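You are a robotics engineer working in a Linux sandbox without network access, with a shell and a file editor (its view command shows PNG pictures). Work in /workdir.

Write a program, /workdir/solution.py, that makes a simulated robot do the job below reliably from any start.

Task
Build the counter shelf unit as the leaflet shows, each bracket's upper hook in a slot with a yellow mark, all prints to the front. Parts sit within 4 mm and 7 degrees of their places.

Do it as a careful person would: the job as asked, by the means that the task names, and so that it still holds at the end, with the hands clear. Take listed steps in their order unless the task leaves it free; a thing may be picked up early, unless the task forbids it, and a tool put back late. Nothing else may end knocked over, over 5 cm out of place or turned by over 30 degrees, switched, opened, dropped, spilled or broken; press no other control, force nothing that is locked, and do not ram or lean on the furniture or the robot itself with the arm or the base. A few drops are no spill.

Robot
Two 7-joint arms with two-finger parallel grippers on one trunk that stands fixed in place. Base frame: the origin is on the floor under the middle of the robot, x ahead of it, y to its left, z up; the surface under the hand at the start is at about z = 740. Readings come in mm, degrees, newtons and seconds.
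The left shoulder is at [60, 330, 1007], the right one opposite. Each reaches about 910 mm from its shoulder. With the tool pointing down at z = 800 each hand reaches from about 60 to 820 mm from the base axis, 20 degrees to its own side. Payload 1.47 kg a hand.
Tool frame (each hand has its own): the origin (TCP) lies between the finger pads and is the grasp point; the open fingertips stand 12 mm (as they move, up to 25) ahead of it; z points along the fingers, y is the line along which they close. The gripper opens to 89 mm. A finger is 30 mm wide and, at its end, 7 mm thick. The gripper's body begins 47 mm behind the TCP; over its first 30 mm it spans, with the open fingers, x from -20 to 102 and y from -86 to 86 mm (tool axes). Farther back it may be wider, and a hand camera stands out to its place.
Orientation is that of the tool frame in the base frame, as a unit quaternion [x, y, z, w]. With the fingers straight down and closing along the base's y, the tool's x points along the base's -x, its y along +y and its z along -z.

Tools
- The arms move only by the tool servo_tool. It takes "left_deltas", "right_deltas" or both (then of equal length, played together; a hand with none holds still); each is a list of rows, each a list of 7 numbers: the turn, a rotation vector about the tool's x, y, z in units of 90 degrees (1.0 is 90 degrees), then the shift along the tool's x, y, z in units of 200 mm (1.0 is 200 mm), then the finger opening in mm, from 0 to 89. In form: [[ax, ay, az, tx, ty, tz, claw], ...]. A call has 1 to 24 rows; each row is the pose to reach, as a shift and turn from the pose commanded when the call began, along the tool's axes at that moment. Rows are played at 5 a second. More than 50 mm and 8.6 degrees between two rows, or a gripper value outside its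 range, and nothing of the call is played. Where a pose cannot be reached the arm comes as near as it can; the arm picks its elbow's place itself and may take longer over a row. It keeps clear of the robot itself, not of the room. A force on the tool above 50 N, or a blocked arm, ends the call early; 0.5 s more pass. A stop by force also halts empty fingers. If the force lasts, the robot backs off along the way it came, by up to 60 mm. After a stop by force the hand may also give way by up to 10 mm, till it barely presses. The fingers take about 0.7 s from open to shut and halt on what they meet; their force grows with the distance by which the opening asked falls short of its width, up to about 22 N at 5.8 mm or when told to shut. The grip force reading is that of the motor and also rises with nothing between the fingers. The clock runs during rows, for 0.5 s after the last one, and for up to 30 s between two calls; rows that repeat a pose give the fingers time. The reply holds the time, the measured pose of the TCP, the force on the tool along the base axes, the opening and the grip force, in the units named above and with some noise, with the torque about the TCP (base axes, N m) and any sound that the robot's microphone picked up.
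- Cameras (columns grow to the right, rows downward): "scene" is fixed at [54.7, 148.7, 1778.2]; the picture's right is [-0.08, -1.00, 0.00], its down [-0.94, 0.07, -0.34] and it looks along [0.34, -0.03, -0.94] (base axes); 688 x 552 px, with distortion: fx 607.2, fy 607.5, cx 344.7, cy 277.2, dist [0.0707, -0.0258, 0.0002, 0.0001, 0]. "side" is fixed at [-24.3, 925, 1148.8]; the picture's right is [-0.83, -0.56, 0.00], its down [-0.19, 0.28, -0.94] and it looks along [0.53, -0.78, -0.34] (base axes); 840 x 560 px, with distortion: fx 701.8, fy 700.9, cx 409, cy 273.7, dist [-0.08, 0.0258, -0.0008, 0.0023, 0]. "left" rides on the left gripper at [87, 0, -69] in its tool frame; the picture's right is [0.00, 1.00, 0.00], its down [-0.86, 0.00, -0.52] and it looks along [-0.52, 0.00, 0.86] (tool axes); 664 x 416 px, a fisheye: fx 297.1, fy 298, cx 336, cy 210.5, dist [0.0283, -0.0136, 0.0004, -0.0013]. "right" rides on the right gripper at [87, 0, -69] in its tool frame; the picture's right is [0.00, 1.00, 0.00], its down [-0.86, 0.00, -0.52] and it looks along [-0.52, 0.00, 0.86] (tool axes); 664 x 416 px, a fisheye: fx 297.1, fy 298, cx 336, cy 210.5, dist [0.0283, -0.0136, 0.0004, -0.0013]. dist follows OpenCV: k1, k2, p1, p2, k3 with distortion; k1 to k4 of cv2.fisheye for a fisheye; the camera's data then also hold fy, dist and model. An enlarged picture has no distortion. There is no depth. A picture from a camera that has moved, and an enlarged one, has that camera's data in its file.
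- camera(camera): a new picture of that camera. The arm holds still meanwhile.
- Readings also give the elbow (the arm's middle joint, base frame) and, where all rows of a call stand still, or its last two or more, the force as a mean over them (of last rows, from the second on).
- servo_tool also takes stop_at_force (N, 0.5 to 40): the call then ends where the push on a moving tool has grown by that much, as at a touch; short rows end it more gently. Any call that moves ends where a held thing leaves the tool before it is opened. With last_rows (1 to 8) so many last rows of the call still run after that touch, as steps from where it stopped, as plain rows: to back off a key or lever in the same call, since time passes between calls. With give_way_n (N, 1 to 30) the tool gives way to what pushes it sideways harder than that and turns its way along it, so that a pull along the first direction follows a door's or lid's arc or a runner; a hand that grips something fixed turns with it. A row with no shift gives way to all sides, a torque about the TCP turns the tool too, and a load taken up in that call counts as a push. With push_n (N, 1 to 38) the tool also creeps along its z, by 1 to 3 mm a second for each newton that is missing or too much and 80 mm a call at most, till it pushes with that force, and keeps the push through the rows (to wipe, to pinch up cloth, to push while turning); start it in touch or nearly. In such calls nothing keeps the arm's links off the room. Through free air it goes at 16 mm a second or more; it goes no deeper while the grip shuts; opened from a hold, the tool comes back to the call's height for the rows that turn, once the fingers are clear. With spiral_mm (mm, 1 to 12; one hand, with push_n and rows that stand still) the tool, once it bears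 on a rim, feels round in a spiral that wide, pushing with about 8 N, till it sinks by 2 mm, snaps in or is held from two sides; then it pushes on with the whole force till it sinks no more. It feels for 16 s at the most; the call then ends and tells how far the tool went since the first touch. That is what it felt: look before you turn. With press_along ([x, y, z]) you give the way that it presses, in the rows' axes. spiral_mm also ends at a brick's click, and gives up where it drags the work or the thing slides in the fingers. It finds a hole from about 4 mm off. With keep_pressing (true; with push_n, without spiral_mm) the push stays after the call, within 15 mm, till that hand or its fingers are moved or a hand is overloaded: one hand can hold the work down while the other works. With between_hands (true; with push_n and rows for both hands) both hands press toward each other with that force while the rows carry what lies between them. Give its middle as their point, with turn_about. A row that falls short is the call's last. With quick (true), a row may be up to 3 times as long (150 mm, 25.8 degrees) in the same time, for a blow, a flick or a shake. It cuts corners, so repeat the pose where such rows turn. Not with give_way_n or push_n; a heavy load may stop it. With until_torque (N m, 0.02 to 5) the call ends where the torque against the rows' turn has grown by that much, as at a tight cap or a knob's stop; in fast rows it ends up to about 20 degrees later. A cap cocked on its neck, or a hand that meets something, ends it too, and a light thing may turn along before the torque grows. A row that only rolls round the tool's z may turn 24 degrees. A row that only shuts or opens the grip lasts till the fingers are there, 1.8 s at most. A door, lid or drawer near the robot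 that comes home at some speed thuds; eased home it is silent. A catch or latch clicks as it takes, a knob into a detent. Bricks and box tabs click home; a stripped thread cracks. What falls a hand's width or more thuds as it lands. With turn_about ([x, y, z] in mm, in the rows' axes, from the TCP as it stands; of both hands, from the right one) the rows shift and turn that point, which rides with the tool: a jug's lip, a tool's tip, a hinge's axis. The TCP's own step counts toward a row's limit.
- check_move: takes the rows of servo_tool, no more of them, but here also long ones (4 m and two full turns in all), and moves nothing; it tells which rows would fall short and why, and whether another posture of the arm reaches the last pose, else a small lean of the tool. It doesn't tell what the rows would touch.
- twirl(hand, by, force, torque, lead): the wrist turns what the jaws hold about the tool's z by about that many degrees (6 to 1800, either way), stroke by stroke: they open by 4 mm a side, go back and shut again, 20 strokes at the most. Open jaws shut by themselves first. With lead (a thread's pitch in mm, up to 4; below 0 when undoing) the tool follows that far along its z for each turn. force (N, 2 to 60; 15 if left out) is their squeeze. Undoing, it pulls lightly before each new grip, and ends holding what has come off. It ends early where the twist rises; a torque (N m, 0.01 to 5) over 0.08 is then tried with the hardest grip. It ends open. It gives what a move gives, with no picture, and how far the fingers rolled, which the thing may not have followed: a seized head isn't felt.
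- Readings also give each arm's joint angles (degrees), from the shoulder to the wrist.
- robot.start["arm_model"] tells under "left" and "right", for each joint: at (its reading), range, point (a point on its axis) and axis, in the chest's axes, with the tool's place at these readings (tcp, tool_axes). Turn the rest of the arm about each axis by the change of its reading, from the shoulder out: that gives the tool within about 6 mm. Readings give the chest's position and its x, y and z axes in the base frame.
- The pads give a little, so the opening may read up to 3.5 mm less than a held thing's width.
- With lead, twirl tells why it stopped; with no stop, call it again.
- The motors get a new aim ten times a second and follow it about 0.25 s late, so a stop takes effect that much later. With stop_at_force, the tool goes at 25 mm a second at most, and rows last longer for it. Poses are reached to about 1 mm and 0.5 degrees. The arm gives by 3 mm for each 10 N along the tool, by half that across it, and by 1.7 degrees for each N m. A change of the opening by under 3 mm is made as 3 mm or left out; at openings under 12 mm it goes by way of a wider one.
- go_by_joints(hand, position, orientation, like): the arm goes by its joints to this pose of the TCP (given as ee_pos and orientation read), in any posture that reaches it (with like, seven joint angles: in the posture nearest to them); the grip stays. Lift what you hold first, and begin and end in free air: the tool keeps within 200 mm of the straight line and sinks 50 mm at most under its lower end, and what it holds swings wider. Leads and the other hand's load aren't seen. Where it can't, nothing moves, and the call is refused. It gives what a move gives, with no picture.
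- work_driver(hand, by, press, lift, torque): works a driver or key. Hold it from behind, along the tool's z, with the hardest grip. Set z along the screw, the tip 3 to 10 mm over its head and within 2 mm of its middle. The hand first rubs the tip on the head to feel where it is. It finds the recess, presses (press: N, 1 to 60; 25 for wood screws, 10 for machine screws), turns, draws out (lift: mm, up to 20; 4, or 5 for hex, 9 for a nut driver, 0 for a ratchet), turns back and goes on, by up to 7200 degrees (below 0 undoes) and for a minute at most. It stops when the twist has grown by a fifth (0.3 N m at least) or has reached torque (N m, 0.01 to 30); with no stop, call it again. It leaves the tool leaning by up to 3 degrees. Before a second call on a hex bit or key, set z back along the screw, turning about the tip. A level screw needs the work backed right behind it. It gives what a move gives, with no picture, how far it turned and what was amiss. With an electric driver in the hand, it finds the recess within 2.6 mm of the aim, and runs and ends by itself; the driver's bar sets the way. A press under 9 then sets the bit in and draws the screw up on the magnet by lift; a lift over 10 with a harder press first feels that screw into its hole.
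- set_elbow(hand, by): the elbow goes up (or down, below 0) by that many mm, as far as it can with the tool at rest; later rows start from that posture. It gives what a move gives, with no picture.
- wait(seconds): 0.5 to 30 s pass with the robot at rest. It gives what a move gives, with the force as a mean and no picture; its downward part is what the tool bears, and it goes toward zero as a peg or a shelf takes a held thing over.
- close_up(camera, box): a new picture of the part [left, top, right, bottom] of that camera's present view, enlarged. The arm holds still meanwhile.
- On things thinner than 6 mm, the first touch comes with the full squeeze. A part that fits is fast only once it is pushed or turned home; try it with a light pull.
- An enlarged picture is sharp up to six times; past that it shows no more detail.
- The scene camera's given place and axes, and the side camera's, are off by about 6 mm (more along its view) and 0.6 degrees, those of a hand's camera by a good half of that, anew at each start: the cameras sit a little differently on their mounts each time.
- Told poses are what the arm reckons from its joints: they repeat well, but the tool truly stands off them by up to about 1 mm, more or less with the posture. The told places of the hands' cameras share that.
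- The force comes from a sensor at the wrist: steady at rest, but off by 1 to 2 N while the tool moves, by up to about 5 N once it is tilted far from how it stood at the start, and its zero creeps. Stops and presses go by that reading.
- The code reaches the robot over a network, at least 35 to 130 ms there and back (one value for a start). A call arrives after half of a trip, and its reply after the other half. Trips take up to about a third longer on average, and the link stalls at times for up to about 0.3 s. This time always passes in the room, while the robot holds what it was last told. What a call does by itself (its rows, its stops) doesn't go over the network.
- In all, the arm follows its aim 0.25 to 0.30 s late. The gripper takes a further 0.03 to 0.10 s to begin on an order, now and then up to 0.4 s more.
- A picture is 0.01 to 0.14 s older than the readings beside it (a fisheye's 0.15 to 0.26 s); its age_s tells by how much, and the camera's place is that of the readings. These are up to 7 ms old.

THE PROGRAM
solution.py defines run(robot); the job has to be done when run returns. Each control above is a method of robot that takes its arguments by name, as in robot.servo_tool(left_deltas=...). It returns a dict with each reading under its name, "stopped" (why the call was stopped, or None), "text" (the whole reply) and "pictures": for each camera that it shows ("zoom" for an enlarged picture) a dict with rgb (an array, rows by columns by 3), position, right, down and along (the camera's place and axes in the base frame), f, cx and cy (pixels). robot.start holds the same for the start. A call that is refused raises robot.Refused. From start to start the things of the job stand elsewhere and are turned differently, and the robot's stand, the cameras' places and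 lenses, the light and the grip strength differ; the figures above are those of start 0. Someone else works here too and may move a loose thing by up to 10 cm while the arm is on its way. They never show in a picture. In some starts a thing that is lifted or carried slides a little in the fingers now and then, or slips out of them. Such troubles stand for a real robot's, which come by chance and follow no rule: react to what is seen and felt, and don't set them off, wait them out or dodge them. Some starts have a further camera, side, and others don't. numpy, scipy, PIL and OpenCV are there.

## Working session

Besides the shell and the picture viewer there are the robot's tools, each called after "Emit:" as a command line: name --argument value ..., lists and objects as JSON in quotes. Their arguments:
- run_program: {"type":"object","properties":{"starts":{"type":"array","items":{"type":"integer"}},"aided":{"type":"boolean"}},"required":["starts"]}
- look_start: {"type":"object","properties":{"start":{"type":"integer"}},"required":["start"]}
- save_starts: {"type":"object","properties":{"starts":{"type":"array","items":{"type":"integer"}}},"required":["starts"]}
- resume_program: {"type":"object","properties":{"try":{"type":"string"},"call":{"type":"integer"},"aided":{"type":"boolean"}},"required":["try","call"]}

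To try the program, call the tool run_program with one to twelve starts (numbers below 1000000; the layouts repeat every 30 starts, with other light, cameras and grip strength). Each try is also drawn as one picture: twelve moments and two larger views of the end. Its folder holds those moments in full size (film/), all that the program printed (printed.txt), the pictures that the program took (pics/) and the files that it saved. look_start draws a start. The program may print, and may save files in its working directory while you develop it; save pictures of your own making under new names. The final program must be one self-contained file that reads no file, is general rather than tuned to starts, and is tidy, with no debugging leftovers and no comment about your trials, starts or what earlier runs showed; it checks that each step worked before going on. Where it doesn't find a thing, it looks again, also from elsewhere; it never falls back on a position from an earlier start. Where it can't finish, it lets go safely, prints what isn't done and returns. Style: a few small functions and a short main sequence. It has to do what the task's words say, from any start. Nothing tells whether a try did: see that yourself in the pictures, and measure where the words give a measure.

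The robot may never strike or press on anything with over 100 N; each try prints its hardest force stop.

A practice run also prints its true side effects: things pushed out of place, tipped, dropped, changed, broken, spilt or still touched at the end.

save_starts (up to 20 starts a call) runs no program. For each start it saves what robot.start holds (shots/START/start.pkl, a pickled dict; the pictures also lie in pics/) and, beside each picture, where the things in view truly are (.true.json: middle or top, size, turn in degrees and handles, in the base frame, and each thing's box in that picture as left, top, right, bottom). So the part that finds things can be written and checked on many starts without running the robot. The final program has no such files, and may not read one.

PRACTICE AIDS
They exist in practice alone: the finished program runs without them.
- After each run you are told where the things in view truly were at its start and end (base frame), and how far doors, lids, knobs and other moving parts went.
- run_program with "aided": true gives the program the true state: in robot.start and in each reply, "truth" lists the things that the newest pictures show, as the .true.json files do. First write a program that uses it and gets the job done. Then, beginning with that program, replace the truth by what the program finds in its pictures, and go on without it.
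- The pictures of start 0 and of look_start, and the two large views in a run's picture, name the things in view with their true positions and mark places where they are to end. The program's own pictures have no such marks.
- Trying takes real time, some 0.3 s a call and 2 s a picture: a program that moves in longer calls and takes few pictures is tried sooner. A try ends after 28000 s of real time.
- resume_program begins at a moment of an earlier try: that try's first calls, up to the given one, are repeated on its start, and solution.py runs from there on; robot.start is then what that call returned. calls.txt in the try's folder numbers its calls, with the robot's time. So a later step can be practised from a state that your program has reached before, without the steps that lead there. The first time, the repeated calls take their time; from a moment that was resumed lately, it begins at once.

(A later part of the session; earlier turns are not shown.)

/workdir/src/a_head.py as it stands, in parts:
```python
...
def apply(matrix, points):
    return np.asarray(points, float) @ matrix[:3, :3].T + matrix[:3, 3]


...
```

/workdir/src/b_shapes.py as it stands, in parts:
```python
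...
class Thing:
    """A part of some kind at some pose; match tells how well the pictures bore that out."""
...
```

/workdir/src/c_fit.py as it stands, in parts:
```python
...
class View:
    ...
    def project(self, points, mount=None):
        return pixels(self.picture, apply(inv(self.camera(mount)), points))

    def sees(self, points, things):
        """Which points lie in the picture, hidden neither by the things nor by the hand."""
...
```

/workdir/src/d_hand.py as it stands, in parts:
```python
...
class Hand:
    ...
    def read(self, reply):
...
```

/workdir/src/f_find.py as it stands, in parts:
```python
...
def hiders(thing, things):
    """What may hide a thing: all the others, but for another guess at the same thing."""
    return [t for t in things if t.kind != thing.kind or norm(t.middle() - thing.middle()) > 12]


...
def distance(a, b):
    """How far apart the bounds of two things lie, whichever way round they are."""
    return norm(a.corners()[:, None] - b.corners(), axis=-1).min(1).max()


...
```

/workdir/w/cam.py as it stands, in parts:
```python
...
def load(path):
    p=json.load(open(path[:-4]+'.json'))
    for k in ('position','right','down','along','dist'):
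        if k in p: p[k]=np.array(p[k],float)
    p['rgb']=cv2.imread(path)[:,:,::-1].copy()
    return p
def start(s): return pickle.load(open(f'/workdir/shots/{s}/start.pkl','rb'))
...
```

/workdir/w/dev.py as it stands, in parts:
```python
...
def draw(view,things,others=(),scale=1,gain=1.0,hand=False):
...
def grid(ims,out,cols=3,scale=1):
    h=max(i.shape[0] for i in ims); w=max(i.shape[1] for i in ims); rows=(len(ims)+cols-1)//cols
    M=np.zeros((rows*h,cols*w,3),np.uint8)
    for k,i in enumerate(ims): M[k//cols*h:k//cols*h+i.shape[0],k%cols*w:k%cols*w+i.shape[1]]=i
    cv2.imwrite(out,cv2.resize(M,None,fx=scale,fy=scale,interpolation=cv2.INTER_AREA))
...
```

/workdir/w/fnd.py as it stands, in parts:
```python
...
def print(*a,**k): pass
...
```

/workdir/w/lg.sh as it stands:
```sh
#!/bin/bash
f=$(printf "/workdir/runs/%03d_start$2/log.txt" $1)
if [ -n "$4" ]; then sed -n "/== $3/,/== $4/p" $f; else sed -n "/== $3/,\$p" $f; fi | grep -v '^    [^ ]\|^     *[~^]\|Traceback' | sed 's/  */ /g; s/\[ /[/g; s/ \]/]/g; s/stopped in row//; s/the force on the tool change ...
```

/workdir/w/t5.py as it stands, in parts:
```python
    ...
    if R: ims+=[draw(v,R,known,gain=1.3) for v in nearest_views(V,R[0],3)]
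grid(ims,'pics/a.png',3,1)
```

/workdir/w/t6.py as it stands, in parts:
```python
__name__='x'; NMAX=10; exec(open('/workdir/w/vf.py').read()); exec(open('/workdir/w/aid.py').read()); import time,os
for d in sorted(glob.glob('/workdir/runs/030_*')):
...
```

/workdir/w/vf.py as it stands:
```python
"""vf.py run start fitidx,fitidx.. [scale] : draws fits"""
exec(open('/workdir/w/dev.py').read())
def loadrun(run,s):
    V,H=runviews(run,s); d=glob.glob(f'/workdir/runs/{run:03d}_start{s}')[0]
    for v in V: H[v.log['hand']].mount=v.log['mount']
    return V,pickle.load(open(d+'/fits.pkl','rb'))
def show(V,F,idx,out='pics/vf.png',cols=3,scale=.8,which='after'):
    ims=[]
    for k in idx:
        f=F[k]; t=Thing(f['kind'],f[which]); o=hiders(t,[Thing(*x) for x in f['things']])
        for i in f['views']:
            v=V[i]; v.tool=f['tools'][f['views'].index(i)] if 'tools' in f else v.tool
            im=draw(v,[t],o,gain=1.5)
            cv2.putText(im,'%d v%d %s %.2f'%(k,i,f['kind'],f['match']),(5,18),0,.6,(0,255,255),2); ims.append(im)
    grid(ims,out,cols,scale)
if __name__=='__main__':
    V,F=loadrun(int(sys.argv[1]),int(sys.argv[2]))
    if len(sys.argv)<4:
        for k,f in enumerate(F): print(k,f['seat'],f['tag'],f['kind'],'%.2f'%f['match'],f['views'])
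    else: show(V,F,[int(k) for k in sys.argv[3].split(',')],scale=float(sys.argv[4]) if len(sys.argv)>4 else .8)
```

```bash
cd /workdir && w/lg.sh 31 107 "lower shelf" | grep -v stop: | head -24; w/lg.sh 31 120 "lower shelf" | grep -v stop: | cut -c1-170| head -34
```

```text
== lower shelf call 577 t 1016.7 cpu 129
 plan left 30.7 [0. -2.6 33.37 -122.05 122.05 10.68] 89 0.0
 inspect shelf [(0.42, 0.0), (0.54, 0.0)]
 fit shelf 0.61 [0.83 -1.12 1.33 0.02 0.03 -0.05] v [102, 103]
 plan left 33.1 [0. -8. 31. 127.28 -127.28 -0.] 89 0.0
 fit shelf 0.64 [0.23 -1.69 -1.01 -0.22 0.23 0.05] v [104, 105]
 fit shelf 0.69 [0.35 -0.17 -0.14 0.05 0.09 -0.07] v [106]
 gripped 79.9 [-0.3 -0.7 1.5] [0.05 -0. 0.27 0. -0.24 0.]
lower shelf: the shelf cannot be handed over
lower shelf: the shelf cannot be handed over
lower shelf: the shelf cannot be handed over
lower shelf: the shelf cannot be handed over
lower shelf: the shelf cannot be handed over
lower shelf: the shelf cannot be handed over
lower shelf: the shelf cannot be handed over
lower shelf: the shelf cannot be handed over
Not done, as the lower shelf could not be set. Still to be set: 2 x shelf, 2 x fence, 4 x divider, 2 x bracket, 1 x header.
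 untwist left [-153.2, 9.4, 118.5, 87.2, -8.8, 92.4, 4.2]
calls 631 sim 1111.3 real 1548 cpu 136
== lower shelf call 578 t 986.0 cpu 112
 plan left 32.6 [0. -15. 31. 127.28 -127.28 -0.] 89 0.0
 inspect shelf [(0.67, 0.0), (0.44, 0.0)]
 fit shelf 0.67 [0. -0.05 0.02 -0.07 -0.01 0.01] v [102, 103]
 plan left 32.6 [0. -15. 31. 127.28 -127.28 -0.] 89 0.0
 fit shelf 0.66 [0.24 0.93 -0.61 -0.08 0.08 0.12] v [104, 105]
 fit shelf 0.15 [-0.04 -0.27 -0.33 -0. 0.01 -0.] v [106]
lower shelf: the shelf is not where it was
 gone shelf 0.19061966211094844 6.5431089275567285
 stray shelf 0.47 0.55 [441. 344. 785.] [432. 343. 749.]
 stray shelf 0.44 0.55 [442. 342. 770.] [432. 343. 747.]
 stray shelf 0.43 0.57 [444. 358. 779.] [433. 343. 750.]
 stray shelf 0.42 0.42 [447. 340. 800.] [430. 343. 758.]
 stray shelf 0.42 0.37 [456. 343. 793.] [459. 344. 794.]
 stray shelf 0.41 0.64 [441. 341. 760.] [438. 342. 739.]
 stray shelf 0.41 0.51 [442. 337. 783.] [433. 343. 750.]
 stray shelf 0.40 0.40 [430. 343. 794.] [428. 343. 765.]
 fit seated shelf 0.21 [-4. -2.18 0.54 -2.34 0.29 0.24] v [114, 115, 110, 113, 112]
[('pla', 0.59, 415, -146, 749), ('sma', 0.52, 309, 122, 752), ('hol', 0.57, 548, 390, 749), ('she', 0.48, 292, 381, 758), ('fen', 0.6, 280, -144, 761), ('fen', 0.59, 364,
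 inspect shelf [(0.41, 0.0), (0.49, 0.0), (0.3, 0.0), (0.3, 0.0)]
 fit shelf 0.50 [0. -0.06 0.06 0.02 -0.01 -0.] v [117, 118]
 plan left 42.6 [-0. 2.6 33.37 122.05 122.05 -10.68] 89 0.0
 inspect shelf [(0.66, 0.0), (0.42, 0.0)]
 fit shelf 0.66 [-0. -0.03 0.01 -0.06 -0. 0.] v [119, 120]
 plan left 42.5 [-0. 2.6 33.37 122.05 122.05 -10.68] 89 0.0
 fit shelf 0.68 [-0.05 0.47 -0.67 0.03 -0.01 0.05] v [121, 122]
 fit shelf 0.57 [-0.09 0.07 -0.02 -0.01 -0.06 -0.03] v [123]
 gripped 80.0 [0. -0.3 0.8] [0.19 -0. -0.27 0. -0.03 -0.]
lower shelf: the shelf cannot be handed over
lower shelf: the shelf cannot be handed over
lower shelf: the shelf cannot be handed over
lower shelf: the shelf cannot be handed over
lower shelf: the shelf cannot be handed over
lower shelf: the shelf cannot be handed over
```

```bash
cd /workdir && w/lg.sh 31 138 "upper shelf" | grep -v "stop:\|stray" | head -24 | cut -c1-120; grep -o "('she'[^)]*)" runs/031_start138/log.txt | tr '\n' ' '; echo; w/lg.sh 31 101 "upper shelf" | grep -v "stop:\|stray" | head -10 | cut -c1-120;  grep -o "('she'[^)]*)" runs/031_start101/log.txt | tr '\n' ' '; grep -o "('hea'[^)]*)\|('hol'[^)]*)\|('lea'[^)]*)" runs/031_start{101,138}/log.txt | sort | uniq -c
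```

```text
== upper shelf call 977 t 1589.0 cpu 140
 plan left 30.5 [-0. 2.6 33.37 122.05 122.05 -10.68] 89 0.0
 inspect shelf [(0.66, 0.0), (0.41, 0.0)]
 fit shelf 0.66 [0.01 0.02 0.03 0.04 -0.01 -0.] v [174, 175]
 plan left 30.5 [-0. 2.6 33.37 122.05 122.05 -10.68] 89 0.0
 fit shelf 0.52 [-0.78 3.53 -0.1 -0.05 -0.04 0.05] v [176, 177]
 fit shelf 0.23 [-0.1 -0.02 -0.19 0. 0.03 0.01] v [178]
upper shelf: the shelf is not where it was
 gone shelf 0.1691074262104846 3.518135827030379
 fit seated shelf 0.25 [0.76 5.38 2.27 -0.44 0.17 -0.02] v [186, 185, 181, 184, 180]
[('pla', 0.66, 464, -97, 749), ('sma', 0.59, 360, 159, 752), ('hol', 0.53, 614, 446, 749), ('fen', 0.58, 329, -97, 760),
 inspect shelf [(0.38, 0.0), (0.35, 0.0), (0.35, 0.0), (0.38, 0.0)]
 fit shelf 0.38 [-0.03 0.03 -0.04 -0.02 0.04 0.02] v [189, 190]
upper shelf: the shelf is not where it was
 gone shelf 0.5492203058732629 3.1324885980542154
 fit seated shelf 0.22 [0.47 1.31 -2.06 -1.33 -0.6 0.] v [198, 193, 196, 197, 192]
[('pla', 0.66, 464, -97, 749), ('sma', 0.59, 360, 159, 752), ('hol', 0.53, 614, 446, 749), ('fen', 0.58, 329, -97, 760),
 inspect shelf [(0.48, 0.0), (0.42, 0.0), (0.33, 0.0), (0.27, 0.0)]
 fit shelf 0.48 [0.02 0.02 0.01 -0.05 -0.04 -0.02] v [201, 202]
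upper shelf: no shelf is within reach
[('pla', 0.66, 464, -97, 749), ('sma', 0.59, 360, 159, 752), ('hol', 0.53, 614, 446, 749), ('fen', 0.58, 329, -97, 760),
 inspect shelf [(0.45, 0.0), (0.4, 0.0), (0.31, 0.0), (0.34, 0.0)]
 fit shelf 0.45 [0. -0.02 0.02 0.03 -0.01 -0.01] v [213, 214]
upper shelf: no shelf is within reach
('she', 0.46, 366, 441, 757) ('she', 0.4, 487, 439, 756) ('she', 0.53, 366, 440, 756) ('she', 0.48, 485, 439, 756) ('she', 0.53) ('she', 0.48) ('she', 0.58, 463, 461, 739) ('she', 0.48, 579, 169, 862) ('she', 0.56, 447, 461, 738) ('she', 0.48, 579, 169, 862) ('she', 0.56, 452, 461, 738) ('she', 0.48, 577, 167, 862) ('she', 0.56, 451, 461, 738) ('she', 0.48, 579, 170, 862) ('she', 0.56, 452, 461, 738) ('she', 0.48, 579, 170, 862) ('she', 0.56, 452, 461, 738) ('she', 0.48, 579, 170, 862) ('she', 0.56, 452, 461, 738) ('she', 0.48, 579, 170, 862) 
== upper shelf call 1192 t 1995.2 cpu 180
upper shelf: no shelf is within reach
 gone shelf 0.5882488638499903 7.318679400483544
 fit seated shelf 0.28 [-0.86 -0.8 1.25 0.66 0.1 0.41] v [203, 198, 204, 200, 202]
[('pla', 0.62, 407, -144, 749), ('sma', 0.53, 319, 112, 752), ('hol', 0.59, 565, 398, 749), ('fen', 0.59, 273, -150, 761
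 inspect shelf [(0.42, 0.0), (0.45, 0.0), (0.37, 0.0), (0.37, 0.0)]
 fit shelf 0.45 [-0.04 0.07 0.04 -0.19 0.01 -0.05] v [205, 206]
upper shelf: no shelf is within reach
[('pla', 0.62, 407, -144, 749), ('sma', 0.53, 319, 112, 752), ('hol', 0.59, 565, 398, 749), ('fen', 0.59, 273, -150, 761
 inspect shelf [(0.55, 0.0), (0.48, 0.0), (0.4, 0.0), (0.36, 0.0)]
('she', 0.49, 473, 380, 757) ('she', 0.47, 321, 406, 756) ('she', 0.53, 471, 381, 757) ('she', 0.52, 320, 406, 756) ('she', 0.53) ('she', 0.52) ('she', 0.52, 320, 406, 756) ('she', 0.63, 480, 433, 742) ('she', 0.62, 480, 432, 743) ('she', 0.52, 499, 126, 861) ('she', 0.62, 487, 433, 744) ('she', 0.52, 499, 126, 861) ('she', 0.62, 481, 433, 743) ('she', 0.52, 499, 126, 861) ('she', 0.61, 481, 432, 741) ('she', 0.52, 499, 126, 861) ('she', 0.57, 481, 432, 742) ('she', 0.52, 499, 126, 861) ('she', 0.57, 487, 433, 743) ('she', 0.52, 499, 126, 861) ('she', 0.57, 487, 433, 743) ('she', 0.52, 499, 126, 861)       1 runs/031_start101/log.txt:('hea', 0.53, 632, 290, 776)
      1 runs/031_start101/log.txt:('hea', 0.58)
      9 runs/031_start101/log.txt:('hea', 0.58, 632, 292, 777)
      1 runs/031_start101/log.txt:('hol', 0.51, 565, 398, 749)
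      1 runs/031_start101/log.txt:('hol', 0.59)
      9 runs/031_start101/log.txt:('hol', 0.59, 565, 398, 749)
      1 runs/031_start101/log.txt:('lea', 0.47)
      1 runs/031_start101/log.txt:('lea', 0.47, 771, 152, 871)
      8 runs/031_start101/log.txt:('lea', 0.47, 771, 152, 872)
      1 runs/031_start138/log.txt:('hea', 0.47, 663, 466, 763)
      1 runs/031_start138/log.txt:('hea', 0.59)
      8 runs/031_start138/log.txt:('hea', 0.59, 663, 461, 758)
      1 runs/031_start138/log.txt:('hol', 0.39, 616, 451, 750)
      1 runs/031_start138/log.txt:('hol', 0.53)
      8 runs/031_start138/log.txt:('hol', 0.53, 614, 446, 749)
      1 runs/031_start138/log.txt:('lea', 0.39, 843, 162, 871)
      1 runs/031_start138/log.txt:('lea', 0.43)
      7 runs/031_start138/log.txt:('lea', 0.43, 838, 160, 871)
```

```bash
cd /workdir && w/lg.sh 31 142 "lower panel" | grep -v "stop:\|stray" | head -16 | cut -c1-150; w/lg.sh 31 98 "lower panel" "upper panel"| grep -v "stop:\|stray\|fit ref" | cut -c1-130
```

```text
== lower panel call 261 t 476.1 cpu 80
 plan left 34.5 [48.4 -0. 87.5 0. 165. 0.] 23 0.0
 fit panel 0.71 [-1.42 -1.87 0.29 -1.45 -0.14 -0.04] v [54, 55]
 fit panel 0.68 [-0.01 -0.08 0.03 0.05 0.01 -0.11] v [56]
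 gripped 2.9 [-0.2 -0.1 0.1] [0.24 0. 0.06 -0. -0.23 -0.]
 inspect panel [(0.73, 0.0)]
 fit shown panel 0.73 [-0.02 0.3 -0.68 0.21 0.4 -0.05] v [57, 58]
 fit upright 0.00 [0. 0. 0. 0. -0. 0.] v [59, 60]
 fit upright 0.00 [-0. 0. 0. -0. 0. 0.] v [61, 62]
lower panel: no free path
 untwist left [-39.9, -115.5, 73.9, 168.2, -175.3, 75.3, 89.2]
lower panel: the robot refused: it found no way there; nothing moved
 untwist left [-39.9, -115.5, 73.9, 168.2, -175.3, 75.3, 89.2]
lower panel: the robot refused: it found no way there; nothing moved
 untwist left [-39.9, -115.5, 73.9, 168.2, -175.3, 75.3, 89.2]
lower panel: the robot refused: it found no way there; nothing moved
== lower panel call 263 t 452.5 cpu 74
 plan left 36.2 [-27.26 -0. 88.57 -0. -150. -0.] 23 0.0
 fit panel 0.75 [0.82 -1.61 -0.14 -0.61 -0.08 -0.19] v [54, 55]
 fit panel 0.83 [0.04 -0.13 0. 0.15 0.01 0.06] v [56]
 gripped 2.7 [0.3 -0.1 0.3] [-0.23 0. 0.74 0. -0.13 0.]
 fit upright 0.71 [-1.07 0.12 0.67 -0.03 0.25 -0.] v [57, 58]
 fit upright 0.70 [0.49 -0.05 -0.24 0.09 -0.23 -0.22] v [59, 60]
 fit held panel 0.62 [2.56 0. -0.95 -0. -1.73 -0.] v [61]
lower panel: the panel has slid too far in the fingers
 inspect panel [(0.71, 0.0)]
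 fit shown panel 0.71 [0.63 -0.11 2.66 0.08 -2.68 -0.15] v [62, 63]
 fit panel 0.68 [0.25 0.02 0.93 -0.03 -0.37 -0.03] v [64, 65]
 fit panel 0.79 [-0.01 0.26 0.02 -0.09 -0. 0.06] v [66]
 gripped 2.7 [0.7 0.9 -0.4] [-0.35 -0. 0.28 0. 0.05 0.]
 fit upright 0.70 [1.28 0.02 -0.07 0.04 -0.23 -0.07] v [67, 68]
 fit upright 0.73 [1.63 0.31 -0.1 0.11 -0.31 0.21] v [69, 70]
 fit held panel 0.59 [-0.07 -0. 0.85 0. 0.18 -0.] v [71]
lower panel: the panel has slid too far in the fingers
 inspect panel [(0.64, 0.0)]
 fit shown panel 0.64 [-0.76 -0.2 1.36 -0.14 1.78 -0.3] v [72, 73]
 fit panel 0.69 [-0.39 0.17 0.73 0.16 0.59 0.01] v [74, 75]
 fit panel 0.67 [-0.01 0.1 -0.01 -0.16 -0. 0.08] v [76]
 gripped 3.2 [0.5 0.1 0.5] [0.87 0. 0.33 0. -0.01 0.]
 inspect panel [(0.74, 0.0)]
 fit shown panel 0.74 [-0.3 -0.85 0.01 -0.25 -0.4 -0.39] v [77, 78]
 fit panel 0.73 [-0.01 0.13 0.24 0.11 0.07 0.05] v [79, 80]
 fit panel 0.73 [-0. 0.07 0.01 0.13 -0. -0.1] v [81]
 gripped 3.2 [0.3 -0.2 -0.3] [-0.23 0. 0.37 0. -0.19 0.]
 untwist left [-99.2, -37.1, 84.2, 94.1, 175.4, -94.7, 66.2]
 fit upright 0.70 [-0.42 -0.2 -0.19 -0.04 0.05 -0.01] v [82, 83]
 fit upright 0.72 [0.15 -0.53 0.19 -0.06 -0.04 0.07] v [84, 85]
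 fit held panel 0.63 [-45.84 -0.02 -10.99 0.04 11.99 -0.04] v [86]
lower panel: the panel has slid too far in the fingers
 inspect panel [(0.63, 0.0)]
 fit shown panel 0.63 [-0.22 -0.59 2.03 0.06 0.32 -0.46] v [87, 88]
 fit panel 0.71 [0.01 0.32 -0.04 0.28 -0.03 0.01] v [89, 90]
 fit panel 0.63 [-0.03 -0.05 0. 0.01 -0.01 -0.07] v [91]
 gripped 3.2 [-0.1 -0.3 0.8] [-0.12 -0. 0.43 0. -0.41 0.]
 inspect panel [(0.74, 0.0)]
 fit shown panel 0.74 [-0.89 -0.74 -0.13 -0.31 -0.39 -0.42] v [92, 93]
 fit panel 0.74 [0.02 0.37 0.13 0.14 0.06 -0.04] v [94, 95]
 fit panel 0.80 [-0. 0.01 0. 0.13 -0. -0.] v [96]
 gripped 2.7 [0.8 0.9 -0.4] [0.37 -0. -0.38 -0. 0.08 0.]
 fit upright 0.69 [0.43 0.08 -0.17 -0.04 -0.03 -0.04] v [97, 98]
 fit upright 0.75 [0.11 0.1 -0.54 0. 0.01 -0.13] v [99, 100]
 fit held panel 0.65 [1. -0. 1.77 0. 0.29 -0.] v [101]
lower panel: the panel has slid too far in the fingers
 inspect panel [(0.74, 0.0)]
 fit shown panel 0.74 [0.04 -0.19 3.73 -0.09 1.65 -0.14] v [102, 103]
 fit panel 0.78 [-0.23 0.1 0.03 0.08 0.15 0.05] v [104, 105]
 fit panel 0.75 [-0. -0.09 -0. -0.07 -0. -0.12] v [106]
 gripped 3.2 [0. 0. 0.9] [-0.52 -0. 0.39 0. 0.11 -0.]
 inspect panel [(0.77, 0.0)]
 fit shown panel 0.77 [-0.7 -0.66 -0.28 -0.02 0.25 -0.28] v [107, 108]
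 fit upright 0.72 [-1.71 0.12 0.24 0.04 0.27 0.05] v [109, 110]
 fit upright 0.70 [-1.93 0.62 0.09 0.02 0.33 -0.28] v [111, 112]
 fit held panel 0.56 [3.84 0. -4.45 -0. -2.85 -0.] v [113]
lower panel: the panel has slid too far in the fingers
 untwist left [92.2, 5.8, -138.2, 87.6, 4.3, 91.4, -5.5]
lower panel: the robot refused: it found no way there; nothing moved
 inspect panel [(0.74, 0.0)]
 fit shown panel 0.74 [1.02 0. -0.27 0.05 -0.45 0.2] v [114, 115]
 fit panel 0.76 [-0.16 0.57 -0.2 0.02 -0.22 0.] v [116, 117]
 fit panel 0.74 [-0.01 0.06 0.02 0.05 -0. 0.08] v [118]
 gripped 2.7 [1.4 1.4 0.2] [-0.84 -0. 0.36 -0. -0.06 0.]
 untwist left [90.1, 6.7, -136.7, 88.4, 5.1, 91.0, -6.0]
 fit upright 0.71 [1.55 -0.19 -0.15 0.02 -0.29 -0.19] v [119, 120]
 fit upright 0.71 [1.05 -0.36 0.21 0.03 -0.23 0.61] v [121, 122]
 fit held panel 0.55 [-0.11 -0. -0.12 0. 0.32 -0.] v [123]
lower panel: the panel has slid too far in the fingers
 inspect panel [(0.56, 0.0)]
 fit shown panel 0.56 [0.07 0.23 6.3 -0.33 7.11 -0.45] v [124, 125]
 fit panel 0.64 [-0.13 -0.08 0.96 0.22 0.21 0.1] v [126, 127]
 fit panel 0.71 [0.02 -0.12 -0. -0.16 0.01 0.15] v [128]
 gripped 3.2 [0.3 0.1 0.9] [-0.24 0. -0.19 0. -0.15 -0.]
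 fit upright 0.71 [-1.18 0.52 0.3 0.05 0.22 0.24] v [129, 130]
 fit upright 0.70 [-1.05 -0.07 0.14 -0.08 0.23 -0.43] v [131, 132]
 fit held panel 0.56 [0.03 0. -0.6 -0. 0.03 -0.] v [133]
 at [0.02 0.05 203.08]
 fit held panel 0.66 [-0.28 0. -1.46 0. 0.03 -0.] v [134]
 felt [0. 0. 177. 1.6] at [0.13 0.35 177.08] [-0.2 -0.2 0.9]
 felt [0. 0. -4. 0.] at [-0.54 -0.45 1.11] [-0.3 0.1 1.5]
 fit held panel 0.82 [-0.06 -0. -1.2 0. 0.37 -0.] v [135]
 fit seated panel 0.82 [0. 0.04 0.44 -0.51 0.2 0.09] v [136, 137]
== upper panel call 771 t 1317.2 cpu 165
```

```bash
cd /workdir && ls runs/031_start142; sed -n '285,330p' runs/031_start142/calls.txt | cut -c1-160; python3 - <<'E'
import pickle,numpy as np
np.set_printoptions(precision=2,suppress=True,linewidth=200)
V=pickle.load(open('/workdir/runs/031_start142/views.pkl','rb'))
for i,v in enumerate(V[54:],54): print(i,v['call'],v['hand'],v['joints'],v['tool'][:3,3],'z',v['tool'][:3,2],'x',v['tool'][:3,0])
E
python3 - <<'E'
import pickle
s=pickle.load(open('/workdir/shots/22/start.pkl','rb'))
for h in ('left',): print(s['arm_model'][h])
E
```

```text
calls.txt
film
film.png
fits.pkl
log.txt
pics
printed.txt
solution.py
state_bottom_fence.pkl
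state_left_upright.pkl
state_lower_panel.pkl
state_right_upright.pkl
truth.pkl
views.pkl
285 526.0 s servo_tool
286 526.9 s servo_tool
287 530.8 s servo_tool
288 533.0 s servo_tool
289 534.1 s wait
290 534.2 s close_up
291 537.3 s servo_tool
292 538.4 s wait
293 538.5 s close_up
294 540.6 s servo_tool
295 544.9 s servo_tool
296 546.5 s servo_tool
297 547.5 s set_elbow
298 548.6 s servo_tool
299 549.5 s set_elbow
300 550.5 s servo_tool
301 551.4 s set_elbow
302 552.3 s servo_tool
303 553.2 s set_elbow
304 554.3 s wait
305 554.4 s close_up
306 555.3 s servo_tool
307 556.2 s set_elbow
308 557.1 s servo_tool
309 558.0 s set_elbow
310 559.1 s wait
311 559.2 s close_up
312 560.5 s servo_tool
313 561.4 s set_elbow
314 562.4 s servo_tool
315 563.3 s set_elbow
316 564.2 s servo_tool
317 565.1 s set_elbow
318 566.2 s wait
319 566.3 s close_up
320 567.2 s servo_tool
321 568.1 s set_elbow
322 569.1 s servo_tool
323 570.0 s set_elbow
324 571.1 s wait
325 571.2 s close_up
326 572.5 s servo_tool
327 573.4 s set_elbow
328 588.0 s servo_tool
329 588.9 s servo_tool
330 589.8 s servo_tool
54 266 left [21.3, 43.2, 41.1, 74.5, -36.7, 85.1, -25.1] [493.1 -80.3 900.4] z [ 0.03  0.26 -0.97] x [ 0.01 -0.97 -0.26]
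55 269 left [17.3, 26.7, 50.4, 103.5, -28.9, 75.2, -10.9] [334.3 -81.3 892. ] z [ 0.03  0.26 -0.96] x [ 0.02 -0.97 -0.26]
56 279 left [7.2, 22.5, 47.6, 108.9, -30.0, 69.4, -21.5] [411.3 -12.3 885. ] z [ 0.06  0.26 -0.96] x [ 0.01 -0.97 -0.26]
57 290 right [34.1, 12.6, -24.5, 84.3, 54.6, 101.6, 42.6] [ 481.3  -27.1 1155.2] z [-0.39  0.69 -0.61] x [ 0.7  -0.21 -0.68]
58 293 right [28.9, -10.7, -24.7, 117.6, 42.2, 96.2, 31.2] [ 386.4 -138.8 1092.2] z [-0.39  0.69 -0.61] x [ 0.7  -0.21 -0.68]
59 305 left [-36.4, -115.4, 74.0, 163.5, -175.4, 65.2, 87.0] [ 360.    11.3 1187.4] z [ 0.54 -0.76  0.37] x [ 0.55 -0.02 -0.84]
60 311 left [-36.4, -115.4, 74.0, 163.5, -175.4, 65.2, 87.0] [ 360.    11.3 1187.4] z [ 0.54 -0.76  0.37] x [ 0.55 -0.02 -0.84]
61 319 left [-36.2, -114.9, 73.9, 163.5, -175.5, 65.2, 86.5] [ 360.2   11.3 1187.6] z [ 0.54 -0.76  0.37] x [ 0.55 -0.02 -0.84]
62 325 left [-36.2, -114.9, 73.9, 163.5, -175.5, 65.2, 86.5] [ 360.2   11.2 1187.6] z [ 0.54 -0.76  0.37] x [ 0.55 -0.02 -0.84]
{'at': [-66.65, -31.69, 46.88, 116.76, 22.51, 86.34, 154.06], 'range': [[-175.0, 175.0], [-116.0, 118.0], [-175.0, 175.0], [-3.0, 181.0], [-175.0, 175.0], [-95.0, 178.0], [-175.0, 175.0]], 'point': [[60.0, 330.0, 0.0], [60.0, 330.0, 0.0], [-1.0, 188.7, 249.3], [46.3, 201.5, 268.2], [370.9, 325.9, 318.2], [370.9, 325.9, 318.2], [439.3, 359.2, 221.3]], 'axis': [[0.0, 0.0, -1.0], [-0.9181, 0.3964, 0.0], [0.2082, 0.4823, -0.8509], [-0.3813, 0.8412, 0.3834], [-0.898, -0.4355, 0.0625], [-0.4363, 0.8998, 0.0014], [-0.0006, -0.0018, 1.0]], 'slides': [False, False, False, False, False, False, False], 'tcp': [439.4, 359.5, 71.5], 'tool_axes': [[-1.0, 0.0013, -0.0006], [0.0013, 1.0, 0.0018], [0.0006, 0.0018, -1.0]]}
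```

```bash
cd /workdir && w/lg.sh 31 98 "lower left bracket" | grep -v "stop:\|fit ref" | sed "s/('pla.*'lea/../" | cut -c1-130 | head -64; w/lg.sh 31 133 "lower fence" "lower left divider" | grep -v "stop:\|fit ref\|stray" | sed "s/('pla.*'lea/../" | cut -c1-130 | head -40
```

```text
== lower left bracket call 840 t 1422.6 cpu 178
 plan right 31.1 [-54.6 -0. 8.5 0. 165. 0.] 16 0.0
 inspect bracket [(0.75, 0.0), (0.31, 0.0)]
 fit bracket 0.75 [-0.02 -0.01 0.06 0.2 -0.03 0.] v [150, 151]
 plan right 31.2 [-54.6 -0. 8.5 0. 165. 0.] 16 0.0
 untwist left [97.3, 5.5, -142.7, 87.6, 3.5, 91.6, -5.0]
 fit bracket 0.74 [-0.35 -0.39 -0.54 0.17 -0.28 -0.01] v [152, 153]
 fit bracket 0.79 [-0.04 -0.21 -0.02 -0.13 -0.07 0.08] v [154]
 gripped 2.7 [2.1 1.7 -0.5] [0.25 0. 0.65 -0. 0.02 -0.]
lower left bracket: the bracket slipped from the fingers
 stray bracket 0.49 0.48 [333. 148. 783.] [333. 147. 781.]
 stray bracket 0.48 0.47 [335. 145. 768.] [338. 147. 769.]
 stray bracket 0.47 0.46 [340. 145. 769.] [337. 144. 777.]
 stray bracket 0.45 0.43 [323. 147. 784.] [324. 144. 780.]
 stray bracket 0.44 0.49 [328. 143. 784.] [332. 146. 779.]
 stray bracket 0.44 0.49 [323. 144. 765.] [333. 145. 779.]
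 stray bracket 0.44 0.37 [352. 147. 783.] [361. 147. 775.]
 stray bracket 0.43 0.44 [342. 148. 766.] [340. 149. 763.]
 fit seated bracket 0.18 [0.46 -1.19 0.51 0.38 0.08 2.96] v [163, 162, 158, 161, 160]
[('pla', 0.61, 464, -197, 749), ('sma', 0.58, 355, 68, 752), ('hol', 0.56, 656, 330, 749), ('she', 0.5, 515, 318, 757), ('she', 0.
 inspect bracket [(0.34, 0.0), (0.19, 0.0), (0.24, 0.0), (0.24, 0.0)]
 fit bracket 0.34 [0.02 -0.11 -0.05 0.15 0.04 -0.05] v [165, 166]
lower left bracket: the bracket is not where it was
 gone bracket 0.4716730573137522 8.43937611469391
 stray bracket 0.50 0.51 [334. 147. 787.] [338. 147. 783.]
 stray bracket 0.49 0.47 [338. 144. 771.] [340. 145. 786.]
 stray bracket 0.48 0.46 [338. 148. 781.] [332. 144. 779.]
 stray bracket 0.46 0.47 [335. 147. 769.] [342. 147. 787.]
 stray bracket 0.45 0.50 [339. 144. 785.] [338. 158. 741.]
 stray bracket 0.45 0.52 [342. 148. 768.] [339. 158. 744.]
 stray bracket 0.45 0.35 [340. 145. 763.] [321. 148. 737.]
 stray bracket 0.44 0.48 [337. 144. 763.] [338. 147. 784.]
 fit seated bracket 0.17 [1.26 -0.42 3.36 -1.1 0.73 -1.21] v [175, 174, 170, 173, 172]
[('pla', 0.61, 464, -197, 749), ('sma', 0.58, 355, 68, 752), ('hol', 0.56, 656, 330, 749), ('she', 0.5, 515, 318, 757), ('she', 0.
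 inspect bracket [(0.51, 0.0), (0.19, 0.0), (0.22, 0.0), (0.24, 0.0)]
 fit bracket 0.51 [0.02 0.04 -0.04 -0.03 0.05 0.03] v [177, 178]
 plan left 5.5 [-15.12 0. -41.29 0. 0. -180.] 17 0.0
 fit bracket 0.52 [0.22 0.19 0.47 0.05 -0.03 -0.12] v [179, 180]
 fit bracket 0.66 [-0.08 -0.11 0.06 0.04 0.05 0.04] v [181]
 gripped 2.7 [-0.3 -1. 1.2] [0.62 0. -0.08 -0. 0.02 -0.]
 inspect bracket [(0.58, 0.0)]
 fit shown bracket 0.58 [0.31 0.7 -0.64 0.16 -0.17 -0.1] v [182, 183]
 fit bracket 0.60 [0.17 -0.29 0.24 0.13 -0.1 -0.03] v [184, 185]
 fit bracket 0.72 [0.05 -0.05 0.04 -0.05 0.09 0.01] v [186]
 gripped 2.7 [1.6 1.5 -0.7] [-0.64 0. -0. 0. 0.51 0.]
 fit upright 0.74 [0.29 -0.16 -0.34 0.08 0.2 0.35] v [187, 188]
 fit held bracket 0.28 [0.19 -0. -2.94 -0. 4.05 0.] v [189]
lower left bracket: the bracket has slid too far in the fingers
 inspect bracket [(0.41, 0.0)]
 fit shown bracket 0.41 [-0.24 -0.04 -4.53 -0.56 4.01 -0.13] v [190, 191]
lower left bracket: the bracket is not to be seen in the fingers
 inspect bracket [(0.39, 0.0)]
 fit shown bracket 0.39 [-1.15 0.94 -4.46 -0.29 3.98 0.02] v [192, 193]
lower left bracket: the bracket is not to be seen in the fingers
 inspect bracket [(0.41, 0.0)]
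 fit shown bracket 0.41 [1.19 -0.86 -4.75 0.17 3.94 -0.19] v [194, 195]
lower left bracket: the bracket is not to be seen in the fingers
 inspect bracket [(0.4, 0.0)]
 fit shown bracket 0.40 [-0.38 -0.26 -4.96 -0.27 3.99 0.26] v [196, 197]
lower left bracket: the bracket is not to be seen in the fingers
 inspect bracket [(0.37, 0.0)]
 fit shown bracket 0.37 [1.19 0.34 -8.87 -0.5 6.84 0.19] v [198, 199]
lower left bracket: the bracket is not to be seen in the fingers
Not done, as the lower left bracket could not be set. Still to be set: 2 x shelf, 2 x fence, 4 x divider, 4 x bracket, 1 x header.
== lower fence call 649 t 1064.2 cpu 140
 plan left 30.0 [0. 0. 42.49 180. 0. 0.] 16 0.0
 inspect fence [(0.75, -0.3), (0.75, 0.17)]
 fit fence 0.75 [0.01 -0.07 0.01 -0.14 -0. 0.] v [116, 117]
 plan left 30.0 [0. 0. 42.49 180. 0. 0.] 16 0.0
 fit fence 0.77 [0.92 0.26 -0.24 -0.16 0.11 -0.18] v [118, 119]
 fit fence 0.84 [0.08 0.08 -0.03 -0.11 0. -0.08] v [120]
 gripped 2.7 [-0.7 0.1 -0.5] [0.09 -0. -0.29 0. 0.15 -0.]
 fit shelf 0.65 [-0.26 0.97 -0.39 -0.28 0.02 0.01] v [121, 122]
 fit held fence 0.55 [-0.42 0. 0.23 0. -0.23 0.] v [123]
 at [-0.28 -0.15 15.65]
 fit held fence 0.54 [0.06 0. 0.04 0. -0.26 0.] v [124]
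 felt [0. 0. -4. 0.] at [0.43 -0.39 -0.35] [-0.8 -0.1 1.1]
 fit held fence 0.54 [14.61 -0.03 -20.61 -0.01 -0.73 -0.] v [125]
 felt [0. 0. 16. 0.] at [14.58 0.57 15.85] [-0.6 -0.3 -0.6]
 felt [0. 0. 41. 0.] at [14.66 0.07 40.45] [-0.7 -0.1 -0.4]
 fit held fence 0.49 [-17.06 0. -10.59 -0. 0.64 0.] v [126]
lower fence: the fence has slid too far in the fingers
 inspect fence [(0.23, 0.0), (0.23, 0.0), (0.25, 0.0), (0.25, 0.0)]
 fit shown fence 0.25 [-0.13 0.24 27.75 0.03 -179.84 -4.1] v [127, 128]
lower fence: the fence is not to be seen in the fingers
 inspect fence [(0.44, 0.3), (0.44, 0.0), (0.43, 0.3), (0.44, 0.0)]
 fit shown fence 0.44 [0.35 -2.88 7.08 0.7 7.27 5.36] v [129, 130]
 fit fence 0.21 [-0.2 0.45 0.8 2.36 1.43 0.72] v [131, 132]
lower fence: the fence is not where it was
[('pla', 0.58, 421, -153, 749), ('sma', 0.55, 307, 109, 752), ('hol', 0.39, 619, 363, 749), ('she', 0.52, 304, 408, 757), ('fen', 
 inspect fence [(0.79, 0.0), (0.79, 0.02), (0.79, 0.0), (0.79, -0.3)]
 fit shown fence 0.79 [-1.12 3.8 24.2 -0.31 -7.21 -5.13] v [139, 140]
 fit shelf 0.63 [-0.06 0.1 0.12 -0.16 -0.14 0.03] v [141, 142]
 fit held fence 0.53 [-0.9 -0. 0.52 0. 0.03 0.] v [143]
 at [-0.66 -0.33 15.94]
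 fit held fence 0.58 [-0.7 0. 0.27 0. 0.05 0.] v [144]
 felt [0. 0. -4. 0.] at [0.22 -0.8 -0.56] [-0.4 -0.1 1.1]
 fit held fence 0.61 [0.08 -0.01 -19.81 -0.01 -0.15 0.] v [145]
 felt [0. 0. 16. 0.] at [-0.62 -0.41 15.93] [-0.4 -0.2 -0.5]
 felt [0. 0. 41. 0.] at [-0.28 0.28 41.33] [-0.3 -0.3 -0.6]
 fit held fence 0.53 [0.92 -0. -11.45 0. 0.09 -0.] v [146]
lower fence: the fence has slid too far in the fingers
 inspect fence [(0.33, 0.0), (0.33, -0.27), (0.33, 0.0), (0.33, -0.3)]
 fit shown fence 0.33 [-1.64 -4.96 -6.92 0.7 2.74 -2.5] v [147, 148]
```

```bash
cd /workdir && cat > w/vv.py <<'E'
"""vv.py run:start:view,view ... : draws the (non-ref) fits that used these views, before (red) and after (green)"""
__name__='x'; exec(open('/workdir/w/vf.py').read()); ims=[]
for a in sys.argv[1:]:
    run,s,vs=a.split(':'); V,F=loadrun(int(run),int(s))
    for i in map(int,vs.split(',')):
        f=[f for f in F if i in f['views'] and f['tag']!='ref']; v=V[i]
        if not f: ims.append(draw(v,[],gain=1.5)); continue
        f=f[-1]; v.tool=f['tools'][f['views'].index(i)]; t=Thing(f['kind'],f['after']); o=hiders(t,[Thing(*x) for x in f['things']])
        im=draw(v,[t],o,gain=1.5); b=Thing(f['kind'],f['before']); e=apply(b.pose,b.shape.edges).mean(1)
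        if distance(b,t)>2:
            for u,w in v.project(e[v.sees(e,[b,*o])]): cv2.circle(im,(int(u*16),int(w*16)),10,(0,0,255),-1,cv2.LINE_AA,4)
        cv2.putText(im,'%s v%d %s %.2f'%(s,i,f['kind'],f['match']),(5,18),0,.6,(0,255,255),2); ims.append(im)
grid(ims,'pics/a.png',3,.9)
E
python3 w/vv.py 31:133:124,125,127 31:98:186,189,190
```

```text
(no output)
```

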